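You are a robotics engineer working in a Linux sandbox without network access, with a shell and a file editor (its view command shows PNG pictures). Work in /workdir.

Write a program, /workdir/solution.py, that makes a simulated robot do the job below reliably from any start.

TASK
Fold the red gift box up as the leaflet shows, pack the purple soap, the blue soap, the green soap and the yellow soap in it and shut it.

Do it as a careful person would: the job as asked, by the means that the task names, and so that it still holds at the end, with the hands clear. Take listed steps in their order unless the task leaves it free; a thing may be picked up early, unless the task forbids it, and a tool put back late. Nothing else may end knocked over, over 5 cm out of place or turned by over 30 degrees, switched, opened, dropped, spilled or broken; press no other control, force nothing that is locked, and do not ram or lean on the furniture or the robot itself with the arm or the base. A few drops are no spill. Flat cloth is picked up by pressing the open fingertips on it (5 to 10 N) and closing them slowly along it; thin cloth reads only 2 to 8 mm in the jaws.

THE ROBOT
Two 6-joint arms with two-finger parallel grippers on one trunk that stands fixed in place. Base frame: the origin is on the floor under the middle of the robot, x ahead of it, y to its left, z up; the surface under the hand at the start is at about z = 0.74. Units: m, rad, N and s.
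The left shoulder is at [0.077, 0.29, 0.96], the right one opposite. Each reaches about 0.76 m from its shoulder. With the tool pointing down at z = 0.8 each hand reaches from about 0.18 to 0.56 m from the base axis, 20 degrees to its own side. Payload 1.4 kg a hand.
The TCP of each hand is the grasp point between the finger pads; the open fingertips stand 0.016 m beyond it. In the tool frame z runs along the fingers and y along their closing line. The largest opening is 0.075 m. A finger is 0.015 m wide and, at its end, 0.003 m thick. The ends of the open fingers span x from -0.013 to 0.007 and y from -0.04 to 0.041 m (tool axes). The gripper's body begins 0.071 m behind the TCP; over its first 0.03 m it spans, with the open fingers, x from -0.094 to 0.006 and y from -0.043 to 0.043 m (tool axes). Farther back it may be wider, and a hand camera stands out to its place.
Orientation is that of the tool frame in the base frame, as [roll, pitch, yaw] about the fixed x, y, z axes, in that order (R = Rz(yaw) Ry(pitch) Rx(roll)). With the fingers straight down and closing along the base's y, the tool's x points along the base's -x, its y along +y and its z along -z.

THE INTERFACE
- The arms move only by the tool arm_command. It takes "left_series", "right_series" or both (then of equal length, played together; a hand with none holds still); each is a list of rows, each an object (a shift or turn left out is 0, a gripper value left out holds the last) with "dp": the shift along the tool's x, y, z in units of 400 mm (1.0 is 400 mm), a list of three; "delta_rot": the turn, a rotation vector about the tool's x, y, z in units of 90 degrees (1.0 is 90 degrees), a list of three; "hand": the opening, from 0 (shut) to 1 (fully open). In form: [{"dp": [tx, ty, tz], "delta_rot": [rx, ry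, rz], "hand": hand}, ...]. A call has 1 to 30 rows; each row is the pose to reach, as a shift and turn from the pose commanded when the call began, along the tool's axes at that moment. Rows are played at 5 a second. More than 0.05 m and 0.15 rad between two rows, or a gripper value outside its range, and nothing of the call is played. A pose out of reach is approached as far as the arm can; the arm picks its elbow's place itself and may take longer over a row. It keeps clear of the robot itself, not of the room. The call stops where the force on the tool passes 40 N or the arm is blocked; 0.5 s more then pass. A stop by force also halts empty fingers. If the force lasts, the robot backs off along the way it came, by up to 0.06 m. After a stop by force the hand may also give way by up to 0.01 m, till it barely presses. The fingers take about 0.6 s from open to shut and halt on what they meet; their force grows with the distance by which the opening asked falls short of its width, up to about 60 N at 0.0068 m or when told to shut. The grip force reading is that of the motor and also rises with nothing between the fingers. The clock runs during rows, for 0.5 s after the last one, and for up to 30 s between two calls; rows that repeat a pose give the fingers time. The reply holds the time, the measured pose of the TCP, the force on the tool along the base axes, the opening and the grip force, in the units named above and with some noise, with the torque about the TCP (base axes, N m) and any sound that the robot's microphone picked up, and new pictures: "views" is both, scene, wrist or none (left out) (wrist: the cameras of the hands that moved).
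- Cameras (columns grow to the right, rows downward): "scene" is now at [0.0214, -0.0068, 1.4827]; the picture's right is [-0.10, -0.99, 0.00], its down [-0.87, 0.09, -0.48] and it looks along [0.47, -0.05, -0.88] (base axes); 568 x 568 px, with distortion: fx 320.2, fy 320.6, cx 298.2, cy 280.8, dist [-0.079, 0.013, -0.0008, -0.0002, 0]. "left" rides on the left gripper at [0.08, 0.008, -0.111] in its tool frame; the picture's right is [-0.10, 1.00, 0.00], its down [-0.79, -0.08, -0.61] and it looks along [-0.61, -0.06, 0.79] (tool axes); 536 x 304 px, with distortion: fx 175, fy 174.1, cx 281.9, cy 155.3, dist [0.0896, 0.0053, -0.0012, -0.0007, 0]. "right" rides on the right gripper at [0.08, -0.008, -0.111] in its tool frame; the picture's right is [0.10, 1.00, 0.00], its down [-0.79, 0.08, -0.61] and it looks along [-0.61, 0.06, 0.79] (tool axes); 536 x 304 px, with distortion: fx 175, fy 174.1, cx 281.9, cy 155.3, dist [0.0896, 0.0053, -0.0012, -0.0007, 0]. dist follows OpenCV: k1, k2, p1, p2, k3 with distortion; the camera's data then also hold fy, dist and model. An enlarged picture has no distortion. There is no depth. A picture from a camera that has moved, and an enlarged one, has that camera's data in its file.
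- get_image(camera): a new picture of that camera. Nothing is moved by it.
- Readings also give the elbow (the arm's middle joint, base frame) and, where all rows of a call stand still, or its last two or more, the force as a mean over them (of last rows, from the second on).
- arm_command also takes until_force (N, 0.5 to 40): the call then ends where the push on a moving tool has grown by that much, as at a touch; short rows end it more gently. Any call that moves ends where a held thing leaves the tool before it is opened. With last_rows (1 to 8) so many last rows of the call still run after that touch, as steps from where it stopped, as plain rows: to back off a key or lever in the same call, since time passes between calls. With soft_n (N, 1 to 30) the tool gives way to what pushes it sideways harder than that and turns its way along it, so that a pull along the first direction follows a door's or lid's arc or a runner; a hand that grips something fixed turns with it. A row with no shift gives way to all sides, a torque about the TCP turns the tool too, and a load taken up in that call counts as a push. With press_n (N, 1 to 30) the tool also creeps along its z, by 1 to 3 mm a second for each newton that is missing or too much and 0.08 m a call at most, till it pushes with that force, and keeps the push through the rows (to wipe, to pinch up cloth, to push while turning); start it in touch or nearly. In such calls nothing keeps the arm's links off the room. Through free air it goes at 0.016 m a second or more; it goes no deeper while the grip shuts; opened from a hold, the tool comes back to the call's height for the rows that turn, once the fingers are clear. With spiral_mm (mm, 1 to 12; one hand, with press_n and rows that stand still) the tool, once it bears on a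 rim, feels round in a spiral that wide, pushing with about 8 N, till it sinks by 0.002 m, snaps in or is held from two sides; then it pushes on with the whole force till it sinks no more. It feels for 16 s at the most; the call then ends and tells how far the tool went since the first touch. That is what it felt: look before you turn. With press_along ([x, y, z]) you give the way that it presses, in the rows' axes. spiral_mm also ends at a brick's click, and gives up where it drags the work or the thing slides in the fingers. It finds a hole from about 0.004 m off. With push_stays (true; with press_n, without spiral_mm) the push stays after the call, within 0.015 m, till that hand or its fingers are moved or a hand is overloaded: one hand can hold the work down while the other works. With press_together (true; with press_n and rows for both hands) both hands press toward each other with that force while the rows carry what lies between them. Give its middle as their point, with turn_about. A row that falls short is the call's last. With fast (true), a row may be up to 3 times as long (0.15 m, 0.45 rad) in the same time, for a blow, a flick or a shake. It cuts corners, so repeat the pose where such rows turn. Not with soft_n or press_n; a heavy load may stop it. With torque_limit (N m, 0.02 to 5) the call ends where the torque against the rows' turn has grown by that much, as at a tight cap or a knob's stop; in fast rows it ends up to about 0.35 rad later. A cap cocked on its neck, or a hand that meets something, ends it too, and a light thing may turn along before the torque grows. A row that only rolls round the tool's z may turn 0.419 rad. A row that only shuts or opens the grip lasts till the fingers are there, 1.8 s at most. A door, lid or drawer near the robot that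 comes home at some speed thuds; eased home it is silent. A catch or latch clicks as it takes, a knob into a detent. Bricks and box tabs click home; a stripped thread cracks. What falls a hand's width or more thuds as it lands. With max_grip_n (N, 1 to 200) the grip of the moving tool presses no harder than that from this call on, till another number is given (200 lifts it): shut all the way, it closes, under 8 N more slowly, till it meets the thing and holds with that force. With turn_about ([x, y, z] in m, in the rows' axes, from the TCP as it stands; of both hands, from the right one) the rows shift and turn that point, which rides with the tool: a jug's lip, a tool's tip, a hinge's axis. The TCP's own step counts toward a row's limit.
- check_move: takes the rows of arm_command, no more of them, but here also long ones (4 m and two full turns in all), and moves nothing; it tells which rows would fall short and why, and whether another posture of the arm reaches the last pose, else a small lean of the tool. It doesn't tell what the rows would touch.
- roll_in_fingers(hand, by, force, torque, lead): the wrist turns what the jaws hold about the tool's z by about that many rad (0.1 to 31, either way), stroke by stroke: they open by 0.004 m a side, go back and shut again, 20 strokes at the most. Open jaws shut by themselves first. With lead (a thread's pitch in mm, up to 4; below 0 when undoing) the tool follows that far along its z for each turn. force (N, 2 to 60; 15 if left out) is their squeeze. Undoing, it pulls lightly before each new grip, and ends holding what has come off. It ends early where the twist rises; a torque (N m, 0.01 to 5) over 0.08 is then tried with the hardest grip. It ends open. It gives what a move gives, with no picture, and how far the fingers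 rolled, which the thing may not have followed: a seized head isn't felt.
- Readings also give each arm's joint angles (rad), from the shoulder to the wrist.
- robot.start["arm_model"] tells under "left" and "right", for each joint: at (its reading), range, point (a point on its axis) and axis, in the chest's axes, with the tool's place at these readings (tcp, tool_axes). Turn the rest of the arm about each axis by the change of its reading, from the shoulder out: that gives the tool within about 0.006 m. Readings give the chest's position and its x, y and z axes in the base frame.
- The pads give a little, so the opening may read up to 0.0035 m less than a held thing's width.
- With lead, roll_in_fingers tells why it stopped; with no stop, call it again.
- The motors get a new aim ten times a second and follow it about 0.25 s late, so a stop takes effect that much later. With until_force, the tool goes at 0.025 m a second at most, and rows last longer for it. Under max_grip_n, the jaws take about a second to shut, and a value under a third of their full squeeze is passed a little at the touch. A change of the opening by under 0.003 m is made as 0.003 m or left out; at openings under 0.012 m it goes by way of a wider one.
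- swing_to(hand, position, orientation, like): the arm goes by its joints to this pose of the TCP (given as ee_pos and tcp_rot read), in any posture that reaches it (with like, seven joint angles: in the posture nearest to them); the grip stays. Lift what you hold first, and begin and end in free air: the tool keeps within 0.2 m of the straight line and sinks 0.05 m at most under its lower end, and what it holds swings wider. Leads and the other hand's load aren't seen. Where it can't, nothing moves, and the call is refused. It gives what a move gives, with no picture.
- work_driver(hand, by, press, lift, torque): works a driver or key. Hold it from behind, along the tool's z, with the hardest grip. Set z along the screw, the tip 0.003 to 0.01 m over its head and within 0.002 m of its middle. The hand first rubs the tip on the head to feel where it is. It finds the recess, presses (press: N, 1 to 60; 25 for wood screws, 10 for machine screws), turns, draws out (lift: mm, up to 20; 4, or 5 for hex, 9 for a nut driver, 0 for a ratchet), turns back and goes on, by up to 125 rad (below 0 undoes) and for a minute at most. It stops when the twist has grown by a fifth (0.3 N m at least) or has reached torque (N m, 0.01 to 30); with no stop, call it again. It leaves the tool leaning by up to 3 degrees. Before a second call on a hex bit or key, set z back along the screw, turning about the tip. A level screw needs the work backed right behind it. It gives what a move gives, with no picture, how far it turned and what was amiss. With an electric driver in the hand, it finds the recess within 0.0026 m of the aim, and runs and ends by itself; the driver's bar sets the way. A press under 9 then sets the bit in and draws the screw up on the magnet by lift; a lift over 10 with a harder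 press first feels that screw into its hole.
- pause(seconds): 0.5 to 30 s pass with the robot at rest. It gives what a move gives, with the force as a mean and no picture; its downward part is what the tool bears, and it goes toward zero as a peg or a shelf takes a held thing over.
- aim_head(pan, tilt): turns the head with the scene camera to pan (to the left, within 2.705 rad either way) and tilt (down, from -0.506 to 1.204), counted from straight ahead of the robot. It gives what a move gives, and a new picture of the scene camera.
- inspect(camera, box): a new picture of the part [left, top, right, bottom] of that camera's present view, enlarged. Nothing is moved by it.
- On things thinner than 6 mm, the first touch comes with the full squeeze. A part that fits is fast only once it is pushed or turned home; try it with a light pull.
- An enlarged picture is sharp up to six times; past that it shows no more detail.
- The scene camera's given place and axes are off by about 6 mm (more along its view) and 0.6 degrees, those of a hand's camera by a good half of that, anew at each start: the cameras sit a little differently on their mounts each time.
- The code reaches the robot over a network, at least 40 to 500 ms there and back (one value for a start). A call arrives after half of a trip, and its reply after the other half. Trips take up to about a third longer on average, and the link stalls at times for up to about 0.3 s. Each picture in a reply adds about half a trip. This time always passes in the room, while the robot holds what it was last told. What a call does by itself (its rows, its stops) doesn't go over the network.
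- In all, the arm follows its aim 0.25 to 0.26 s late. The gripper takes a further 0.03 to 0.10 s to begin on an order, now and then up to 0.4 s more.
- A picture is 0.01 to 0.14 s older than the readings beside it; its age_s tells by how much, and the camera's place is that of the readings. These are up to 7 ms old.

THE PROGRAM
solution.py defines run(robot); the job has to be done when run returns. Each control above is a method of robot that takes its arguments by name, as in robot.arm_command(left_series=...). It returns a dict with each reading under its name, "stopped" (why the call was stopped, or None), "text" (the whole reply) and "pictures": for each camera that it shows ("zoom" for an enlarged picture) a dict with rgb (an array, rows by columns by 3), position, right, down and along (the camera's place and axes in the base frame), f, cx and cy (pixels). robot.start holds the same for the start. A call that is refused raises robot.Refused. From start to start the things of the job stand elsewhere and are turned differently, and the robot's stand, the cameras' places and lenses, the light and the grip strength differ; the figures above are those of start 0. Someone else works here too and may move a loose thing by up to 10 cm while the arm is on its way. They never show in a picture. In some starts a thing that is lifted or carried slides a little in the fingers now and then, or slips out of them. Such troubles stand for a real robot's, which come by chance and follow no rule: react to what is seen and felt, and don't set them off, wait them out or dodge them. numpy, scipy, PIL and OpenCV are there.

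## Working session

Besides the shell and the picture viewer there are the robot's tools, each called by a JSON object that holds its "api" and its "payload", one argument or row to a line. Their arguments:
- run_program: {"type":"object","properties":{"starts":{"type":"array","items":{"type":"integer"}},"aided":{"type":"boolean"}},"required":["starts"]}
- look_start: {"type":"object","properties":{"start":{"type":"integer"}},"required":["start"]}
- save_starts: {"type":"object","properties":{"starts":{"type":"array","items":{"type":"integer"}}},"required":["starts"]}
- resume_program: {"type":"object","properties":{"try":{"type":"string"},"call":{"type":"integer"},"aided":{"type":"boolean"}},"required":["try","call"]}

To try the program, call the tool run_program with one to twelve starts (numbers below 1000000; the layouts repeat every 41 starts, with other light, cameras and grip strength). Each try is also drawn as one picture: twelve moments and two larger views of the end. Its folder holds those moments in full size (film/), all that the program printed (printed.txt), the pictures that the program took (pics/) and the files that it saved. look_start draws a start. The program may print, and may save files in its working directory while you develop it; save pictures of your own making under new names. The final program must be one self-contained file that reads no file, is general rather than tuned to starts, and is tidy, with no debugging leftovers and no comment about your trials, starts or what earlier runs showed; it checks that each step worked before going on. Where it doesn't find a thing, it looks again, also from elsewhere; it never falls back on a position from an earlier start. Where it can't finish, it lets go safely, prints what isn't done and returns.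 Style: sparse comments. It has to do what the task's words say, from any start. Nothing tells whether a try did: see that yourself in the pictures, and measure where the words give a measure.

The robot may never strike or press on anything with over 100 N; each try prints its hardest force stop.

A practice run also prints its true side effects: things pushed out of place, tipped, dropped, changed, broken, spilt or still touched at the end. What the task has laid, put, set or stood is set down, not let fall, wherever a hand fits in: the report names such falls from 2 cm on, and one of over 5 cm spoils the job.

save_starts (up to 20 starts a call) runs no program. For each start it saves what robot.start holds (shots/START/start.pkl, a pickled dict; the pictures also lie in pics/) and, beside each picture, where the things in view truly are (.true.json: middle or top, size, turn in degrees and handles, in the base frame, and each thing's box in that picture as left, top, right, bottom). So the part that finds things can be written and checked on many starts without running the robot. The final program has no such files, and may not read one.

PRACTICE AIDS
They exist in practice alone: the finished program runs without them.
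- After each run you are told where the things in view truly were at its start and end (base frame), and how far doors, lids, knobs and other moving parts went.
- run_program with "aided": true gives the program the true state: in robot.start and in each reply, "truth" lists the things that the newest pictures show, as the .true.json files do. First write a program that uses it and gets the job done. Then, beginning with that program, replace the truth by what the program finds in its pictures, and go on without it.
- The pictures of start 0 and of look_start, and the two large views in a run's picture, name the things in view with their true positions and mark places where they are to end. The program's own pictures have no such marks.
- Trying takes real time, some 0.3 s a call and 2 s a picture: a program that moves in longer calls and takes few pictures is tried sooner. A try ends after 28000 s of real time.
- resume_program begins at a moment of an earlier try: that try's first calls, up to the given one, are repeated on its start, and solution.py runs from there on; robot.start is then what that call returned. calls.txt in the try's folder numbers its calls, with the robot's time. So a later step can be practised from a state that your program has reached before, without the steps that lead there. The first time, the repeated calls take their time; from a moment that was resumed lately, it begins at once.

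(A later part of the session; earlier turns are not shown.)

```bash
cd /workdir; cat dev/x0.py dev/x1.py dev/x2.py dev/p9.py mk.sh dev/ck.py
```

```text
import pickle,base64,json
np.set_printoptions(precision=3,suppress=True,linewidth=200)
NAMES={'right side':'side+','left side':'side-','right front ear':'front ear+','left front ear':'front ear-','right back ear':'back ear+','left back ear':'back ear-','front wall':'front','wall top':'rim','inner wall':'inner','back wall':'back','lid':'lid','right lid wing':'wing+','left lid wing':'wing-','lid flap':'flap'}
class Dev(Rig):
    strict=True
    def __init__(s,robot):
        if STATE:
            for h in SIDE: robot.start.setdefault('pictures',{}).setdefault(h,dict(position=[0,0,0],right=[1,0,0],down=[0,1,0],along=[0,0,1]))
        super().__init__(robot); Dev.last=s; s.n=0; s.log=[]; s.truth={}; s.base=None
        if STATE:
            d=pickle.loads(base64.b64decode(STATE)); s.n=d['n']; s.asked=d['asked']; s.opening=d['opening']; s.extra=d['extra']
            for h in SIDE: s.arm[h].__dict__.update(d['arm'][h])
            s.room.__dict__.update(d['room']); s.box=Box(*d['box']); s.base=d['base']
        else: s.extra={}
    def state(s): return pickle.dumps(dict(n=s.n,asked=s.asked,opening=s.opening,extra=s.extra,arm={h:s.arm[h].__dict__ for h in SIDE},room=s.room.__dict__,box=(s.box.T,s.box.angles),base=s.base))
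    def mark(s,name):
        open(f'{name}.pkl','wb').write(s.state()); print('MARK',name,s.n); s.save()
    def save(s): pickle.dump(s.log,open('log.pkl','wb'))
    def call(s,name,**k):
        r=super().call(name,**k); s.n+=1
        more=[l for l in r['text'].split('\n') if not l.startswith(('left_','right_','chest','head pan','clock')) and 'joints allow' not in l and not l.startswith('stops so far')]
        if more and name=='arm_command': print('  !',s.n,' | '.join(more)[:200])
        s.log.append({'n':s.n,'name':name,**{a:b for a,b in r.items() if a not in('pictures','truth')}})
        return r
    def play(s,paths,**k):
        ok=super().play(paths,**k); s.log[-1]['asked']=dict(s.asked); s.log[-1]['state']=s.state(); s.log[-1]['where']={h:s.where(h) for h in SIDE}
        if not ok and s.strict: raise Failed('cut')
        return ok
    def see(s,quiet=False,cam='scene',pose_too=True):
        r=s.call('get_image',camera=cam); T={t['name'][13:] or 'box':t for t in r['truth'] if t['name'].startswith('red')}
        s.pic=r['pictures'][cam]; s.truth=T
        for k,v in T.items():
            if k in NAMES: s.box.angles[NAMES[k]]=v['now']
        if 'box' in T and T['box']['tilt']<1 and pose_too:
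            c=T['box']['centre']; B=lying(c[0],c[1],T['box']['yaw']*DEG); d=gap(s.box.T,B)
            if np.abs(d[:2]).max()>0.0012 or abs(d[5])>0.8*DEG or abs(d[2])>0.001 or np.abs(d[3:5]).max()>0.01: s.box.T=B
        s.log[-1]['state']=s.state()
        if not quiet: print('   ',s.n,{NAMES[k]:v['now'] for k,v in T.items() if k in NAMES and abs(v['now'])>0.7},[T['box'][k] for k in('centre','yaw','tilt')] if 'box' in T else '')
        return T
    def sh(s,h,tag=''):
        B=s.box.T; W=inv(B)@s.where(h); e=gap(s.aim(h),s.where(h)); R=B[:3,:3].T
        print(s.n,tag,h[0],(W[:3,3]*1000+[0,0,1.5]).round(1),'e',(R@e[:3]*1000).round(0),(R@e[3:]/DEG).round(0),'F',(R@s.reply[h+'_force']).round(0),'o',round(s.width(h)*1000,1))
    def zoom(s,cam,p,half):
        c=s.call('get_image',camera=cam)['pictures'][cam]; v=View(c,camera_pose(c),np.ones(3)); u=v.project(p); W,H=v.size; hh=half*H/W
        x=np.clip(u[0],half,W-half); y=np.clip(u[1],hh,H-hh)
        return s.call('inspect',camera=cam,box=[int(x-half),int(y-hh),int(x+half),int(y+hh)])['pictures']['zoom']
    def park(s,h):
        P=np.array([[x,SIDE[h]*y,z] for x in(0.15,0.2,0.25,0.3) for y in(0.3,0.38,0.46) for z in(0.95,1.0,1.05)])
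        T=pose(P,frame(-UP,-unit((P-[0.06,0.3*SIDE[h],0])*[1,1,0]))); m=np.minimum(s.merit(h,T,JAWS),25)+30*np.abs(P[:,1]); s.travel(h,T[np.argmax(m)])
    def calibrate(s,h,n):
        arm=s.arm[h]; N=1500; rng=s.rng
        p=np.array([s.box.point(*x) for x in rng.uniform([-100,-170,50],[130,200,150],(N,3))]); a=rng.uniform(0,6.3,N); t=rng.uniform(0,0.9,N); y=rng.uniform(0,6.3,N)
        T=pose(p,frame(np.c_[np.sin(t)*np.cos(a),np.sin(t)*np.sin(a),-np.cos(t)],np.c_[np.cos(y),np.sin(y),0*y])); T=T[s.merit(h,T,JAWS)>18]
        pic=s.look(h); v=View(pic,None); rim=placed(stacked(s.box),RIM_PANEL,RIM_POINTS); keep=[]
        for X in T:
            u=v.project(rim,X@arm.mount); keep.append((v.inside(u)&~((u[:,1]>130)&(abs(u[:,0]-280)<140))).mean())
        T=T[np.array(keep)>0.4]; Q=arm.solve(T)[0]; ch=[int(np.argmin(np.abs(Q-s.posture(h)).max(1)))]
        while len(ch)<n: ch.append(int(np.argmax(np.min([np.linalg.norm((Q-Q[i])*[2,2,1,1,1,0.6],axis=1) for i in ch],0))))
        while ch:
            i=min(ch,key=lambda i:np.abs(Q[i]-s.posture(h)).max()); ch.remove(i); s.travel(h,T[i],JAWS); s.learn(h)
        print(h,(arm.errors[:6]/DEG).round(1),(arm.errors[6:9]*1000).round(1),(arm.errors[12:]*1000).round(1))
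    def learn(s,h,keep=True):
        arm=s.arm[h]; pic=s.look(h); rd=arm.read(s.reply); v=View(pic,arm.camera(rd),s.extra['white'][h])
        C,doubt,m,n=fit_camera(v,s.box,s.balls(),1.0 if len(arm.views)<2 else 0.4); d=gap(v.T@inv(arm.mount),C@inv(arm.mount))
        print('  ',h[0],m,n,(s.box.T[:3,:3].T@d[:3]*1000).round(1),(s.box.T[:3,:3].T@d[3:]/DEG).round(1))
        if keep and m>0.7*n and m>50: arm.learn(rd,C)
        return d
    def begin(s,n=7):
        st=s.robot.start; c=st['pictures']['scene']; v=View(c,camera_pose(c)); s.box=Box(np.eye(4)); s.extra['white']={h:View(st['pictures'][h],None).white for h in SIDE}; s.extra['white']['scene']=v.white
        b=[t for t in st['truth'] if t['name']=='red gift box'][0]; s.box.T=lying(*b['centre'][:2],b['yaw']*DEG)
        v.T=fit_camera(v,s.box,s.balls(),0.4)[0]; s.room.edge=find_edge(v,s.balls())
        s.room.leaflet=[(s.room.edge@pose([0.343,0,0],turn([0,34*DEG,0]))@pose([0.1,0,0.165]),np.array([0.1,0.6,0.165]))]
        for i,t in enumerate(t for t in st['truth'] if t['name']=='soap'): s.room.soaps[i]=pose(t['centre'],turn([0,0,t['yaw']*DEG]))
        for h in SIDE: s.park(h)
        for h in SIDE: s.calibrate(h,n); s.park(h)
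def tool(p,z,x): return pose(p,frame(np.asarray(z,float),np.asarray(x,float)))

def guarded(f):
    def g(robot):
        try: f(robot)
        except Failed as e: print('FAILED',e)
        finally:
            if Dev.last: Dev.last.save()
    return g
Dev.last=None
def straddle(B,name,inset,lean,w,k,along=0,up=0):
    F=B.but({name:0}).frames()[name]; o,u=F[:3,0],F[:3,2]; f=lean*DEG
    z=-(u*np.cos(f)+o*np.sin(f)); c=o*np.cos(f)-u*np.sin(f)
    p=apply(F,[-inset*MM,along*MM,(1.5+up+3*max(0,-np.sin(f)))*MM])
    return tool(p+c*w*MM/2,z,k*F[:3,1]),p
def push(b,h,T,p,F,M=(0,0,0)):
    return b.loaded(h,T,F,np.cross(p-T[:3,3],F)+M)
def tipvec(th,L,inset): th=th*DEG; return np.array([inset+L*np.cos(th)+1.5*np.sin(th),L*np.sin(th)-1.5*np.cos(th)-1.5])
def stroke(b,h,k,name,d,inset=12,L=48.2,grip=17,P=30,along=0,a0=None,watch=False,fresh=False):
    B=b.box; a0=B.angles[name] if a0 is None else a0; ax=B.frames()[name][:3,1]; v0=tipvec(a0,L,inset); w=v0[0]
    l0=2
    T,p=straddle(B,name,inset,l0,w+8,k,along); over=shifted(T,(v0[1]*MM+0.015)*UP)
    if fresh: b.travel(h,over,(w+8)*MM)
    else: b.play({h:[(over,(w+8)*MM)]})
    mid=p+0.5*(T[:3,3]-p); T1,p=straddle(B,name,inset,l0,w,k,along)
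    b.play({h:[shifted(T,0.008*UP),shifted(T,0.003*UP),shifted(T,0.003*UP)]+[push(b,h,T,mid,-f*UP) for f in(8,18,P)]})
    b.play({h:[(push(b,h,T1,mid,-P*UP),max(0,w-(14 if a0<3 else 30))*MM)]*10},max_grip_n=grip); b.sh(h,'shut %.0f %.0f'%(w,b.reply[h+'_grip_force']))
    w=b.width(h)*1000; n=int(d/6)+1; path=[]
    for l in np.linspace(l0,l0-d,n+1)[1:]:
        T,p=straddle(B,name,inset,l,w,k,along); path.append(push(b,h,T,p,-P*UP,-ax*min(0.35,0.025*(l0-l))))
    b.play({h:path}); b.sh(h,'turned %.0f'%b.reply[h+'_grip_force'])
    if watch: b.see(pose_too=False)
    l=min(l0,l+15); T,p=straddle(B,name,inset,l,b.width(h)*1000,k,along); b.move(h,push(b,h,T,p,-P*UP),step=0.02); b.sh(h,'back')
    if watch: b.see(pose_too=False)
    T2,p=straddle(B,name,inset,l0,75,k,along,up=2)
    b.play({h:[(shifted(T,0.002*UP),b.width(h)+0.008)]*3+[(shifted(T,0.012*UP),JAWS),shifted(T2,0.03*UP)]},max_grip_n=200); b.sh(h,'up'); b.see()
def squeeze(b,h,k,name,goal,L=48.2,P=12,along=0,grip=40):
    B=b.box; a0=B.angles[name]; ax=B.frames()[name][:3,1]; inset=7; v0=tipvec(a0,L,inset); w=v0[0]
    T,p=straddle(B,name,inset,0,w+12,k,along,up=1); over=shifted(T,(v0[1]*MM+0.012)*UP); b.play({h:[(over,(w+12)*MM)]})
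    path=[shifted(T,0.008*UP),T,push(b,h,T,p,-P*UP)]
    for x in np.linspace(w,3,8):
        T,p=straddle(B,name,3,0,x,k,along,up=1); path.append((push(b,h,T,p,-P*UP),max(0,x-6)*MM))
    b.play({h:path+path[-1:]*3},max_grip_n=200); b.sh(h,'squeezed %.0f'%b.reply[h+'_grip_force']); b.see(pose_too=False)
    for l in(-8,-16,-22):
        T,p=straddle(B,name,1.5,l,3,k,along,up=1); b.play({h:[push(b,h,T,p,-P*UP,-ax*0.35)]}); b.sh(h,l); b.see(pose_too=False)
    T2,p=straddle(B,name,1.5,0,3,k,along,up=4)
    b.play({h:[(T,0.02),T2,T2,shifted(T2,0.03*UP),shifted(T2,0.06*UP)]}); b.see()
def pick(b,name,along=0,leans=(2,-15,-30)):
    opts=[(round(min(b.merit(h,np.array([straddle(b.box,name,12,l,66,k,along,2)[0] for l in leans]),0.066,touching=True)),1),h,k) for h in SIDE for k in(1,-1)]
    print(name,opts); return max(opts)[1:]
def pinch(B,name,a,r,k,along=0):
    F=B.but({name:a}).frames()[name]; return tool(apply(F,[r*MM,along*MM,0]),-F[:3,0],k*F[:3,1])
def scoop(b,h,k,name,a,r=18,L=48.2,along=0):
    B=b.box; a0=B.angles[name]; F=B.frames()[name]; ax=F[:3,1]
    T=pinch(B,name,a,r,k,along); z=T[:3,2]; c=np.cross(ax,z); c*=-np.sign(c[2])
    edge=apply(F,[L*MM,along*MM,-1.5*MM]); top=apply(F,[r*MM,along*MM,1.5*MM])
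    depth=(top-edge)@z; outer=edge+c*5*MM+z*depth
    floor=B.but({name:0}).frames()[name][2,3]-1.5*MM+4*MM
    if outer[2]<floor: outer=outer-z*(floor-outer[2])/-z[2]
    w=(outer-top)@c+8*MM; T0=pose(outer-c*w/2,T[:3,:3]); print('scoop w',w,'depth',(outer-edge)@z,b.merit(h,T0[None],w,touching=True))
    b.travel(h,backed(T0,depth+0.012),w); b.move(h,T0,step=0.01,rest=1); b.sh(h,'in')
    path=between(T0,T,0.003); n=len(path)
    b.play({h:[(b.loaded(h,X,-4*UP,-ax*0.6*(i+1)/n),max(0,w-(w+0.01)*(i+1)/n)) for i,X in enumerate(path)]},max_grip_n=200); b.move(h,b.aim(h),0,rest=2); b.sh(h,'scooped %.0f'%b.reply[h+'_grip_force']); b.see(pose_too=False)
def leaning(rng,N,most):
    a=rng.uniform(0,6.3,N); t=most*DEG*np.sqrt(rng.uniform(0,1,N)); y=rng.uniform(0,6.3,N)
    return frame(np.c_[np.sin(t)*np.cos(a),np.sin(t)*np.sin(a),-np.cos(t)],np.c_[np.cos(y),np.sin(y),0*y])
def find_pin(b,h,path,boxes,lo=(-60,-60),hi=(60,60),N=4000,most=50):
    o=OTHER[h]; B=b.box; rng=b.rng
    P=apply(B.T,MM*np.c_[rng.uniform(lo,hi,(N,2)),np.full(N,1.5)]); R=leaning(rng,N,most)
    T=pose(P+UP*(0.007*np.abs(R[:,2,0])+0.003*np.abs(R[:,2,1]))[:,None],R)
    m=b.merit(h,T,0,other=None,touching=True); T,m=T[m>3],m[m>3]
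    for X,w in path[::max(1,len(path)//6)]+path[-1:]:
        m=np.minimum(m,apart(spheres(h,b.arm[h].solve(T)[0],0),RADII,spheres(o,b.arm[o].solve(X)[0],w),RADII)/MM-8); T,m=T[m>0],m[m>0]
    for X in boxes: m=np.minimum(m,b.merit(h,T,0,box=X,other=None,touching=True))
    if not len(m): return None,-9
    i=np.argmax(np.minimum(m,20)-8*T[:,2,2]); return T[i],m[i]
def pin(b,h,T,P=22):
    b.travel(h,shifted(T,0.03*UP),0); b.play({h:[shifted(T,0.01*UP),shifted(T,0.003*UP)]+[b.loaded(h,T,-f*UP) for f in(5,12,P)]}); b.sh(h,'pin')
def unpin(b,h,T): b.play({h:[b.loaded(h,T,-8*UP),T,shifted(T,0.03*UP),shifted(T,0.07*UP)]})
def fork(B,name,lean,d,w,k,L,along=0,root=None):
    F=B.frames()[name]; ax=F[:3,1]; o=np.cross(ax,UP); f=lean*DEG
    z=-(UP*np.cos(f)+o*np.sin(f)); c=o*np.cos(f)-UP*np.sin(f)
    edge=apply(F,[L*MM,along*MM,-1.5*MM]); on_edge=F[:3,0]@c>0
    tip=edge+d*MM*(z if on_edge else -F[:3,0])
    return tool(tip-c*w*MM/2,z,k*ax),(edge if on_edge else tip)
def sweep_path(B,name,angles,leans,d,ws,k,L,along=0):
    return [(fork(B.but({name:a}),name,l,d,w,k,L,along),w*MM,B.but({name:a})) for a,l,w in zip(angles,leans,ws)]
def moment(b,h,F): return (np.array(b.reply[h+'_wrist_torque'])+np.cross(np.array(b.reply[h+'_ee_pos'])-F[:3,3],b.reply[h+'_force']))@F[:3,1]
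def sweep_side(b,name,goal=170,M=0.25):
    B=b.box; a0=B.angles[name]; A=np.arange(a0,goal+1,(goal-a0)/16); d=min(12,48*np.sin(a0*DEG)-3); best=[]
    for h in SIDE:
        for k in(1,-1):
            for l0,l1 in((20,0),(10,0),(20,20),(10,-15),(3,-15)):
              for along in(-30,0,30):
                S=sweep_path(B,name,A,np.interp(A,[60,goal],[l0,l1]),d,np.interp(A,[a0,80],[60,30]),k,48.2,along)
                m=min(b.merit(h,s[0][0][None],s[1],box=s[2],other=None,touching=True,without=[name])[0] for s in S[::4]); best.append((min(m,15)+l0/5,h,k,l0,l1,along,S))
    best.sort(key=lambda x:-x[0])
    for m,h,k,l0,l1,along,S in best[:12]:
        Tp,mp=find_pin(b,OTHER[h],[(s[0][0],s[1]) for s in S],[s[2] for s in S[::4]]); print(m,h,k,l0,l1,along,mp)
        if mp>5: break
    o=OTHER[h]; b.park(h); pin(b,o,Tp); T0=S[0][0][0]; out=np.cross(B.frames()[name][:3,1],UP)
    b.travel(h,shifted(T0,0.035*UP+0.008*out),S[0][1]); b.move(h,shifted(T0,0.006*out),step=0.01,rest=1); b.sh(h,'in')
    rows=[]
    for (T,p),w,X in S:
        F=X.frames()[name]; a=X.angles[name]; r=np.linalg.norm(np.cross(p-F[:3,3],F[:3,1])); Fp=M/r*min(1,(a-a0)/20)
        f=Fp*F[:3,2]-np.interp(a,[30,70],[6,1])*F[:3,0]
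        rows.append(((push(b,h,T,p,f),w),b.loaded(o,Tp,-22*UP-f*[0.7,0.7,0])))
    for i in range(0,len(rows),3):
        b.play({h:[r[0] for r in rows[i:i+3]],o:[r[1] for r in rows[i:i+3]]}); j=min(i+2,len(rows)-1); b.sh(h,'%.0f M %.2f'%(A[j],moment(b,h,B.frames()[name]))); b.see(pose_too=False)
    b.play({h:[(s[0][0],s[1]) for s in S[::-1] if s[2].angles[name]>70][::2],o:[b.loaded(o,Tp,-22*UP)]*20}); b.move(h,shifted(b.aim(h),0.04*UP)); b.see(pose_too=False)
    b.park(h); unpin(b,o,Tp); b.park(o); b.see()
def drag(b,h,D):
    B=b.box; R=leaning(b.rng,300,10); T=pose(B.point(0,0,3),R); m=np.minimum(b.merit(h,shifted(T,0.003*UP),0,touching=True),b.merit(h,shifted(T,D+0.003*UP),0,touching=True)); T=T[np.argmax(m)]
    pin(b,h,T,10); b.play({h:[b.loaded(h,X,-10*UP+4*unit(D)) for X in between(T,shifted(T,D),0.015)]}); unpin(b,h,shifted(T,D)); b.see()
_D=np.arange(0,67,1.5); _TH=np.interp(_D,[0,15,30,48,66],[3,6,12,20,27]); _XN=-7-np.interp(_D,[0,15,30,66],[0,14,29,62]); _XP=7+np.interp(_D,[0,66],[0,2])
FP=MM*np.concatenate([np.c_[x,y,-_D] for x,y in((_XP,0*_D),(_XP,_TH),(_XN,0*_D),(_XN,_TH*0.8))])
def fingers(w,which=0):
    P=FP+[0,w/2,0]; return np.r_[P,P*[1,-1,1]] if which==0 else P*[1,which,1]
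def touch(F,name,T,w,which=0):
    P=apply(inv(F)@T,fingers(w,which)); mid,half=EXTENT[name]; ok=(np.abs(P[:,:2]-mid[:2,3])<half[:2]).all(1)
    i=np.flatnonzero(ok)[np.argmax(P[ok,2])]; d=P[i,2]+HALF_CARD
    return shifted(T,-d*F[:3,2]),apply(F,P[i]-d*UP)
def score(b,h,S,without,every=3):
    S=S[::every]+S[-1:]
    m=99
    for T,w,X,p,f in S:
        m=min(m,b.merit(h,T[None],w,box=X,other=None,touching=True,without=without)[0],b.arm[h].solve(push(b,h,T,p,f))[1]*80 if b.arm[h].solve(T)[1]>0 else -9)
        if m<0: break
    return m
def choose(b,cands,without,lo=(-65,-60),hi=(65,60),show=3):
    best=sorted(((min(score(b,h,S,without),15)+bonus,h,tag,S) for bonus,h,tag,S in cands),key=lambda x:-x[0]); out=[]
    for m,h,tag,S in best[:25]:
        Tp,mp=find_pin(b,OTHER[h],[(s[0],s[1]) for s in S],[s[2] for s in S[::4]],lo,hi,N=2500); out.append((min(m,mp),m,mp,h,tag,S,Tp))
        if min(m,mp)>10: break
    out.sort(key=lambda x:-x[0]); print([(round(o[1],1),round(o[2],1),o[3],o[4]) for o in out[:show]])
    if out[0][0]<0: raise Failed('no plan')
    return out[0][3],out[0][5],out[0][6]
def drive(b,h,S,Tp,P=20,chunk=3,watch=True,**k):
    o=OTHER[h]; rows=[((push(b,h,T,p,f),w),b.loaded(o,Tp,-P*UP-f*[0.7,0.7,0])) for T,w,X,p,f in S]
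    for i in range(0,len(rows),chunk):
        b.play({h:[r[0] for r in rows[i:i+chunk]],o:[r[1] for r in rows[i:i+chunk]]},**k); j=min(i+chunk,len(rows))-1
        if watch: b.sh(h,j); b.see(pose_too=False)
def flap_steps(B,name,goal,l0,l1,k,along,L,M=0.25):
    a0=B.angles[name]; A=np.linspace(a0,goal,16); d=min(12,L*np.sin(a0*DEG)-1); S=[]
    for a in A:
        X=B.but({name:a}); w=np.interp(a,[a0,80],[60,30]); T,p=fork(X,name,np.interp(a,[60,goal],[l0,l1]),np.interp(a,[a0,a0+30],[d,12]),w,k,L,along)
        F=X.frames()[name]; r=np.linalg.norm(np.cross(p-F[:3,3],F[:3,1])); f=M/r*min(1,(a-a0)/20)*F[:3,2]-np.interp(a,[30,70],[8,1])*F[:3,0]
        S.append((T,w*MM,X,p,f))
    return S
def sweep(b,name,goal,L=48.2,lo=(-65,-60),hi=(65,60),watch=True):
    B=b.box
    C=[(l0/5,h,(k,l0,l1,al),flap_steps(B,name,goal,l0,l1,k,al,L)) for h in SIDE for k in(1,-1) for l0,l1 in((20,0),(10,0),(10,-15),(3,-15)) for al in(-30,0,30)]
    h,S,Tp=choose(b,C,[name],lo,hi); o=OTHER[h]; b.park(h); pin(b,o,Tp,20); T0=S[0][0]; out=np.cross(B.frames()[name][:3,1],UP)
    b.travel(h,shifted(T0,0.035*UP+0.008*out),S[0][1]); b.move(h,shifted(T0,0.006*out),step=0.01,rest=1); b.sh(h,'in')
    drive(b,h,S,Tp,chunk=4,watch=watch)
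    back=[(s[0],s[1]) for s in S[::-1] if s[2].angles[name]>0.58*(goal-12)-5][::2]
    b.play({h:back,o:[b.loaded(o,Tp,-20*UP)]*len(back)}); b.move(h,shifted(b.aim(h),0.04*UP)); b.see(pose_too=False)
    b.park(h); unpin(b,o,Tp); b.park(o); b.see()
def ear(b,name,goal=150,M=0.06,r=42,watch=True):
    B=b.box; a0=B.angles[name]; side='side'+name[-1]; s0=B.angles[side]; C=[]; states=[]
    up=np.sign(B.frames()[name][:3,1]@UP)
    for a in np.linspace(a0,goal,13):
        m=M*min(1,(a-a0)/20); X=B.but({name:a,side:s0+min(m/(r*MM)*0.044*np.cos(a*DEG)/0.3/DEG,10)}); states.append((X,X.frames()[name],m))
    for R in leaning(b.rng,60,30):
        S=[]
        for X,F,m in states:
            T,p=touch(F,name,pose(apply(F,[r*MM,up*0*MM,0]),R),0); S.append((T,0,X,p,m/(r*MM)*F[:3,2]))
        C+=[(10*(-R[2,2]-1),h,np.round(R[:,2],1).tolist(),S) for h in SIDE]
    h,S,Tp=choose(b,C,[name]); o=OTHER[h]; b.park(h); pin(b,o,Tp,12); T0=shifted(S[0][0],-0.008*states[0][1][:3,2])
    b.travel(h,shifted(T0,0.04*UP),0); b.move(h,T0,step=0.015,rest=1); b.sh(h,'in')
    drive(b,h,S,Tp,P=12,chunk=13 if not watch else 3)
    b.play({h:[S[-2][0],S[-3][0],shifted(S[-4][0],0.035*UP)]}); b.see(pose_too=False)
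    R=S[0][0][:3,:3]; y=np.sign(JOINT[name][1,3]*FLAT[side][1,1])*55*MM*np.sign(FLAT[side][1,1]); P=[]
    for a,m in((55,0),(75,0.05),(93,0.15)):
        F=B.but({side:a}).frames()[side]; T,p=touch(F,side,pose(apply(F,[0.032,y,0]),R),0); P.append(push(b,h,T,p,m/0.04*F[:3,2]))
    b.play({h:[shifted(P[0],0.035*UP)]+P+P[-1:]}); b.see(pose_too=False)
    b.play({h:[P[1],shifted(P[0],0.04*UP)]}); b.park(h); unpin(b,o,Tp); b.park(o); b.see()
def upright(B,name,lean,tilt,k):
    ax=B.frames()[name][:3,1]; o=np.cross(ax,UP); f=lean*DEG
    R=frame(-(UP*np.cos(f)+o*np.sin(f)),k*ax); return R@turn([0,tilt*DEG,0])
def roll_steps(B,lean,tilt,k,along=0,r=32):
    S=[]; a0=B.angles['front']; r0=B.angles['rim']; i0=B.angles['inner']
    key=[(a0,r0,i0,60),((2*a0+90)/3,r0+2,i0+2,60),((a0+180)/3,r0+4,i0+4,60),(90,max(r0,8),max(i0,8),60),(92,25,25,60),(92,35,35,60),(92,45,45,55),(92,52,52,46),(91,60,60,38),(90,68,68,30),(90,75,75,24),(90,82,82,17),(90,90,90,9)]
    for n,(a,c,d,w) in enumerate(key):
        X=B.but({'front':a,'rim':c,'inner':d}); F=X.frames()['inner']; R=upright(B,'front',lean*np.interp(c,[45,80],[1,0]),tilt,k)
        sg=np.sign(R[:,1]@B.T[:3,1]); T=pose(apply(F,[r*MM,along*MM,0])-sg*R[:,1]*w*MM/2,R); T,p=touch(F,'inner',T,w*MM,sg)
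        f=np.interp(n,[0,3,4,7,10],[0,3,7,7,3])*F[:3,2]*(c<70)-UP*3*(c>=70)
        S.append((T,w*MM,X,p,f))
    return S
def roll(b):
    B=b.box; C=[(-abs(l)/10-abs(t)/10,h,(k,l,t),roll_steps(B,l,t,k)) for h in SIDE for k in(1,-1) for l in(0,10) for t in(-20,0,20)]
    h,S,Tp=choose(b,C,['inner','rim','front'],(-65,20),(65,70)); o=OTHER[h]; b.park(h); pin(b,o,Tp,20); T0=shifted(S[0][0],-0.015*B.T[:3,1])
    b.travel(h,shifted(T0,0.04*UP),S[0][1]); b.move(h,T0,step=0.015,rest=1); b.sh(h,'in')
    drive(b,h,S,Tp,chunk=1); T=S[-1][0]
    b.play({h:[(T,0)]*5}); b.sh(h,'shut %.0f'%b.reply[h+'_grip_force']); b.see(pose_too=False); b.mark('squeezed')
    b.play({h:[(T,0.03)]*3+[shifted(T,0.06*UP)]}); b.see(pose_too=False); b.park(h); unpin(b,o,Tp); b.park(o); b.see()
def lift_steps(B,name,goal,l0,l1,tilt,k,along,L,N=14,M=0.27,edge0=0):
    a0=B.angles[name]; A=np.r_[a0,a0,a0,a0,a0+np.array([2,5,9,14,20,27,35]),np.linspace(a0+45,goal,max(2,int((goal-45)/12)))]; S=[]
    for n,a in enumerate(A):
        X=B.but({name:a}); F=X.frames()[name]; lean=np.interp(a,[60,max(goal,100)],[l0,l1]); R=upright(B,name,lean,tilt,k); w=np.interp(a,[30,80],[50,30])*MM
        c=R[:,1]*np.sign(R[:,1]@np.cross(F[:3,1],UP)); edge=apply(F,[L*MM,along*MM,-1.5*MM]); d=np.interp(a-a0,[25,60],[L*np.sin(a0*DEG),12])*MM
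        on=F[:3,0]@c>0; tip=edge+d*(R[:,2] if on else -F[:3,0]); p=edge if on else tip
        T=pose(tip-c*w/2+UP*0.007*abs(np.sin(tilt*DEG)),R); r=np.linalg.norm(np.cross(p-F[:3,3],F[:3,1]))
        f=M/r*min(1,(a-a0)/14)*F[:3,2]-np.interp(a-a0,[20,60],[N,1])*F[:3,0]
        if n<4: f=-UP*[5,5,5,2][n]-F[:3,0]*[0,0.5,1.1,1.1][n]*N
        if n==0: T=shifted(T,0.005*F[:3,0])
        S.append((T,w,X,p,f))
    return S
def lift(b,name,goal,L=48.2,lo=(-65,-60),hi=(65,60),watch=True,N=14,leans=((15,0),(8,0),(8,-15))):
    B=b.box
    C=[(l0/5-abs(t)/10,h,(k,l0,l1,t,al),lift_steps(B,name,goal,l0,l1,t,k,al,L,N)) for h in SIDE for k in(1,-1) for l0,l1 in leans for t in(0,) for al in(-15,0,15)]
    h,S,Tp=choose(b,C,[name,'inner','rim'],lo,hi); o=OTHER[h]; b.park(h); pin(b,o,Tp,22); T0=S[0][0]
    b.travel(h,shifted(T0,0.035*UP),S[0][1]); b.play({h:[shifted(T0,0.012*UP),shifted(T0,0.004*UP)]+[push(b,h,shifted(T0,-0.002*UP),S[0][3],S[0][4])]*2}); b.sh(h,'in')
    dz=(b.where(h)-T0)[2,3]; print('dz',dz*1000); S=[(shifted(s[0],dz*UP),)+s[1:] for s in S]
    drive(b,h,S[1:],Tp,P=22,chunk=3 if watch else 30)
    back=[(s[0],s[1]) for s in S[::-1] if s[2].angles[name]>0.58*(goal-12)-5][::2]
    b.play({h:back,o:[b.loaded(o,Tp,-20*UP)]*len(back)}); b.move(h,shifted(b.aim(h),0.04*UP)); b.see(pose_too=False)
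    b.park(h); unpin(b,o,Tp); b.park(o); b.see()
def chain_steps(B,names,key,l0,l1,tilt,k,along,L,N,M):
    name=names[-1]; S=[]; key=[key[0]]*3+key; a0=sum(key[0]); top=sum(key[-1])
    for n,an in enumerate(key):
        a=sum(an); X=B.but(zip(names,an)); F=X.frames()[name]; lean=np.interp(a,[60,max(top,100)],[l0,l1]); R=upright(B,names[0],lean,tilt,k); w=np.interp(a,[30,80],[50,30])*MM
        c=R[:,1]*np.sign(R[:,1]@np.cross(F[:3,1],UP)); edge=apply(F,[L*MM,along*MM,-1.5*MM]); d=np.interp(a-a0,[25,60],[L*np.sin(a0*DEG),11])*MM
        on=F[:3,0]@c>0; tip=edge+d*(R[:,2] if on else -F[:3,0]); p=edge if on else tip
        T=pose(tip-c*w/2+UP*0.007*abs(np.sin(tilt*DEG)),R); r=np.linalg.norm(np.cross(p-F[:3,3],F[:3,1]))
        f=(M(a) if callable(M) else M)/r*min(1,(a-a0)/14)*F[:3,2]-np.interp(a-a0,[20,60],[N,1])*F[:3,0]
        if n<4: f=-UP*[5,5,5,2][n]-F[:3,0]*[0,0.5,1.1,1.1][n]*N
        if n==0: T=shifted(T,0.005*F[:3,0])
        S.append((T,w,X,p,f))
    return S
def chain(b,names,key,L,lo=(-65,-60),hi=(65,60),chunk=3,N=14,M=0.27,leans=((15,0),(8,0),(8,-15)),alongs=(-15,0,15),nback=4,P=22,hold=False):
    B=b.box
    C=[(l0/5-abs(t)/10,h,(k,l0,l1,t,al),chain_steps(B,names,key,l0,l1,t,k,al,L,N,M)) for h in SIDE for k in(1,-1) for l0,l1 in leans for t in(0,) for al in alongs]
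    h,S,Tp=choose(b,C,names,lo,hi); o=OTHER[h]; b.park(h); pin(b,o,Tp,P); T0=S[0][0]
    b.travel(h,shifted(T0,0.035*UP),S[0][1]); b.play({h:[shifted(T0,0.012*UP),shifted(T0,0.004*UP)]+[push(b,h,shifted(T0,-0.002*UP),S[0][3],S[0][4])]*2}); b.sh(h,'in')
    dz=(b.where(h)-T0)[2,3]; print('dz',dz*1000); S=[(shifted(s[0],dz*UP),)+s[1:] for s in S]
    drive(b,h,S[1:10],Tp,P=P,chunk=9); drive(b,h,S[10:],Tp,P=P,chunk=chunk)
    back=[(s[0],s[1]) for s in S[::-1]][:nback]
    b.play({h:back,o:[b.loaded(o,Tp,-20*UP)]*len(back)}); b.move(h,shifted(b.aim(h),0.05*UP)); b.see(pose_too=False)
    b.park(h); unpin(b,o,Tp); b.park(o); b.see()
def roll_steps(B,lean,tilt,k,along=0,r=34):
    S=[]; a0=B.angles['front']; r0=B.angles['rim']; i0=B.angles['inner']
    key=[(a0,r0,i0,60),((a0+88)/2,r0+8,i0+3,60),(88,r0+12,8,60),(89,55,14,60),(89,75,14,60),(89,88,16,54),(89,90,32,45),(89,90,48,35),(89,90,62,26),(89,90,76,17),(90,90,90,9)]
    for n,(a,c,d,w) in enumerate(key):
        X=B.but({'front':a,'rim':c,'inner':d}); F=X.frames()['inner']; R=upright(B,'front',lean*np.interp(c+d,[90,160],[1,0]),tilt,k)
        sg=np.sign(R[:,1]@B.T[:3,1]); T=pose(apply(F,[r*MM,along*MM,0])-sg*R[:,1]*w*MM/2,R); T,p=touch(F,'inner',T,w*MM,sg)
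        f=np.interp(n,[0,2,3,5],[0,2,5,7])*F[:3,2]*(n<8)-UP*3*(n>=8)
        S.append((T,w*MM,X,p,f))
    return S
def show(s,quiet=False,**k):
    T=Dev.see0(s,True,**k)
    if not quiet: print('      ',s.n,' '.join('%s %.0f'%(n.replace('front ear','fe').replace('back ear','be'),s.box.angles[n]) for n in CREASES if abs(s.box.angles[n])>0.7),[T['box'][k] for k in('centre','yaw','tilt')] if 'box' in T else '',s.reply.get('sounds',''))
    return T
Dev.see0=Dev.see; Dev.see=show
def run(robot):
    b=Dev(robot)
    for name in('side+','side-'):
        chain(b,[name],[(a,) for a in(0,2,5,9,14,20,27,35,45,58,72,86,100,114,127,138,147,155,161,166)],48.2,chunk=3,N=15,M=lambda a:np.interp(a,[130,145,160],[0.25,0.6,0.85]),nback=8,leans=((15,0),(8,0),(3,-10))); b.mark(name)
        if b.box.angles[name]<50: return
    for name in('front ear+','front ear-'): ear(b,name,160,watch=False); b.mark(name[6:])
    key=[(0,0,0),(1,1,1),(2,2,2),(4,4,4),(8,8,7),(12,13,10),(18,22,12),(27,30,12),(40,30,11),(55,30,10),(70,30,9),(82,30,9)]
    chain(b,['front','rim','inner'],key,44.6,(-65,20),(65,70),chunk=3,N=11,M=0.14,nback=4); b.mark('front')
    if b.box.angles['front']>25: roll(b); b.mark('rolled')
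#!/bin/bash
# mk.sh NAME [state.pkl]
cd /workdir; { cat src/[a-w]_*.py; if [ -n "$2" ]; then echo "STATE='$(base64 -w0 $2)'"; else echo "STATE=None"; fi; cat dev/x0.py; cat dev/x1.py dev/x2.py; cat dev/$1.py; echo 'run=guarded(run)'; } > solution.py; python -m py_compile solution.py
import pickle,sys,glob
run=glob.glob('/workdir/runs/%s*'%sys.argv[1])[0]; n=int(sys.argv[2]); L=pickle.load(open(run+'/log.pkl','rb'))
e=[r for r in L if r['n']<=n and 'state' in r][-1]; d=pickle.loads(e['state']); d['n']=n
pickle.dump(d,open('/workdir/ck.pkl','wb')); print(run,n,'from',e['n'])
```

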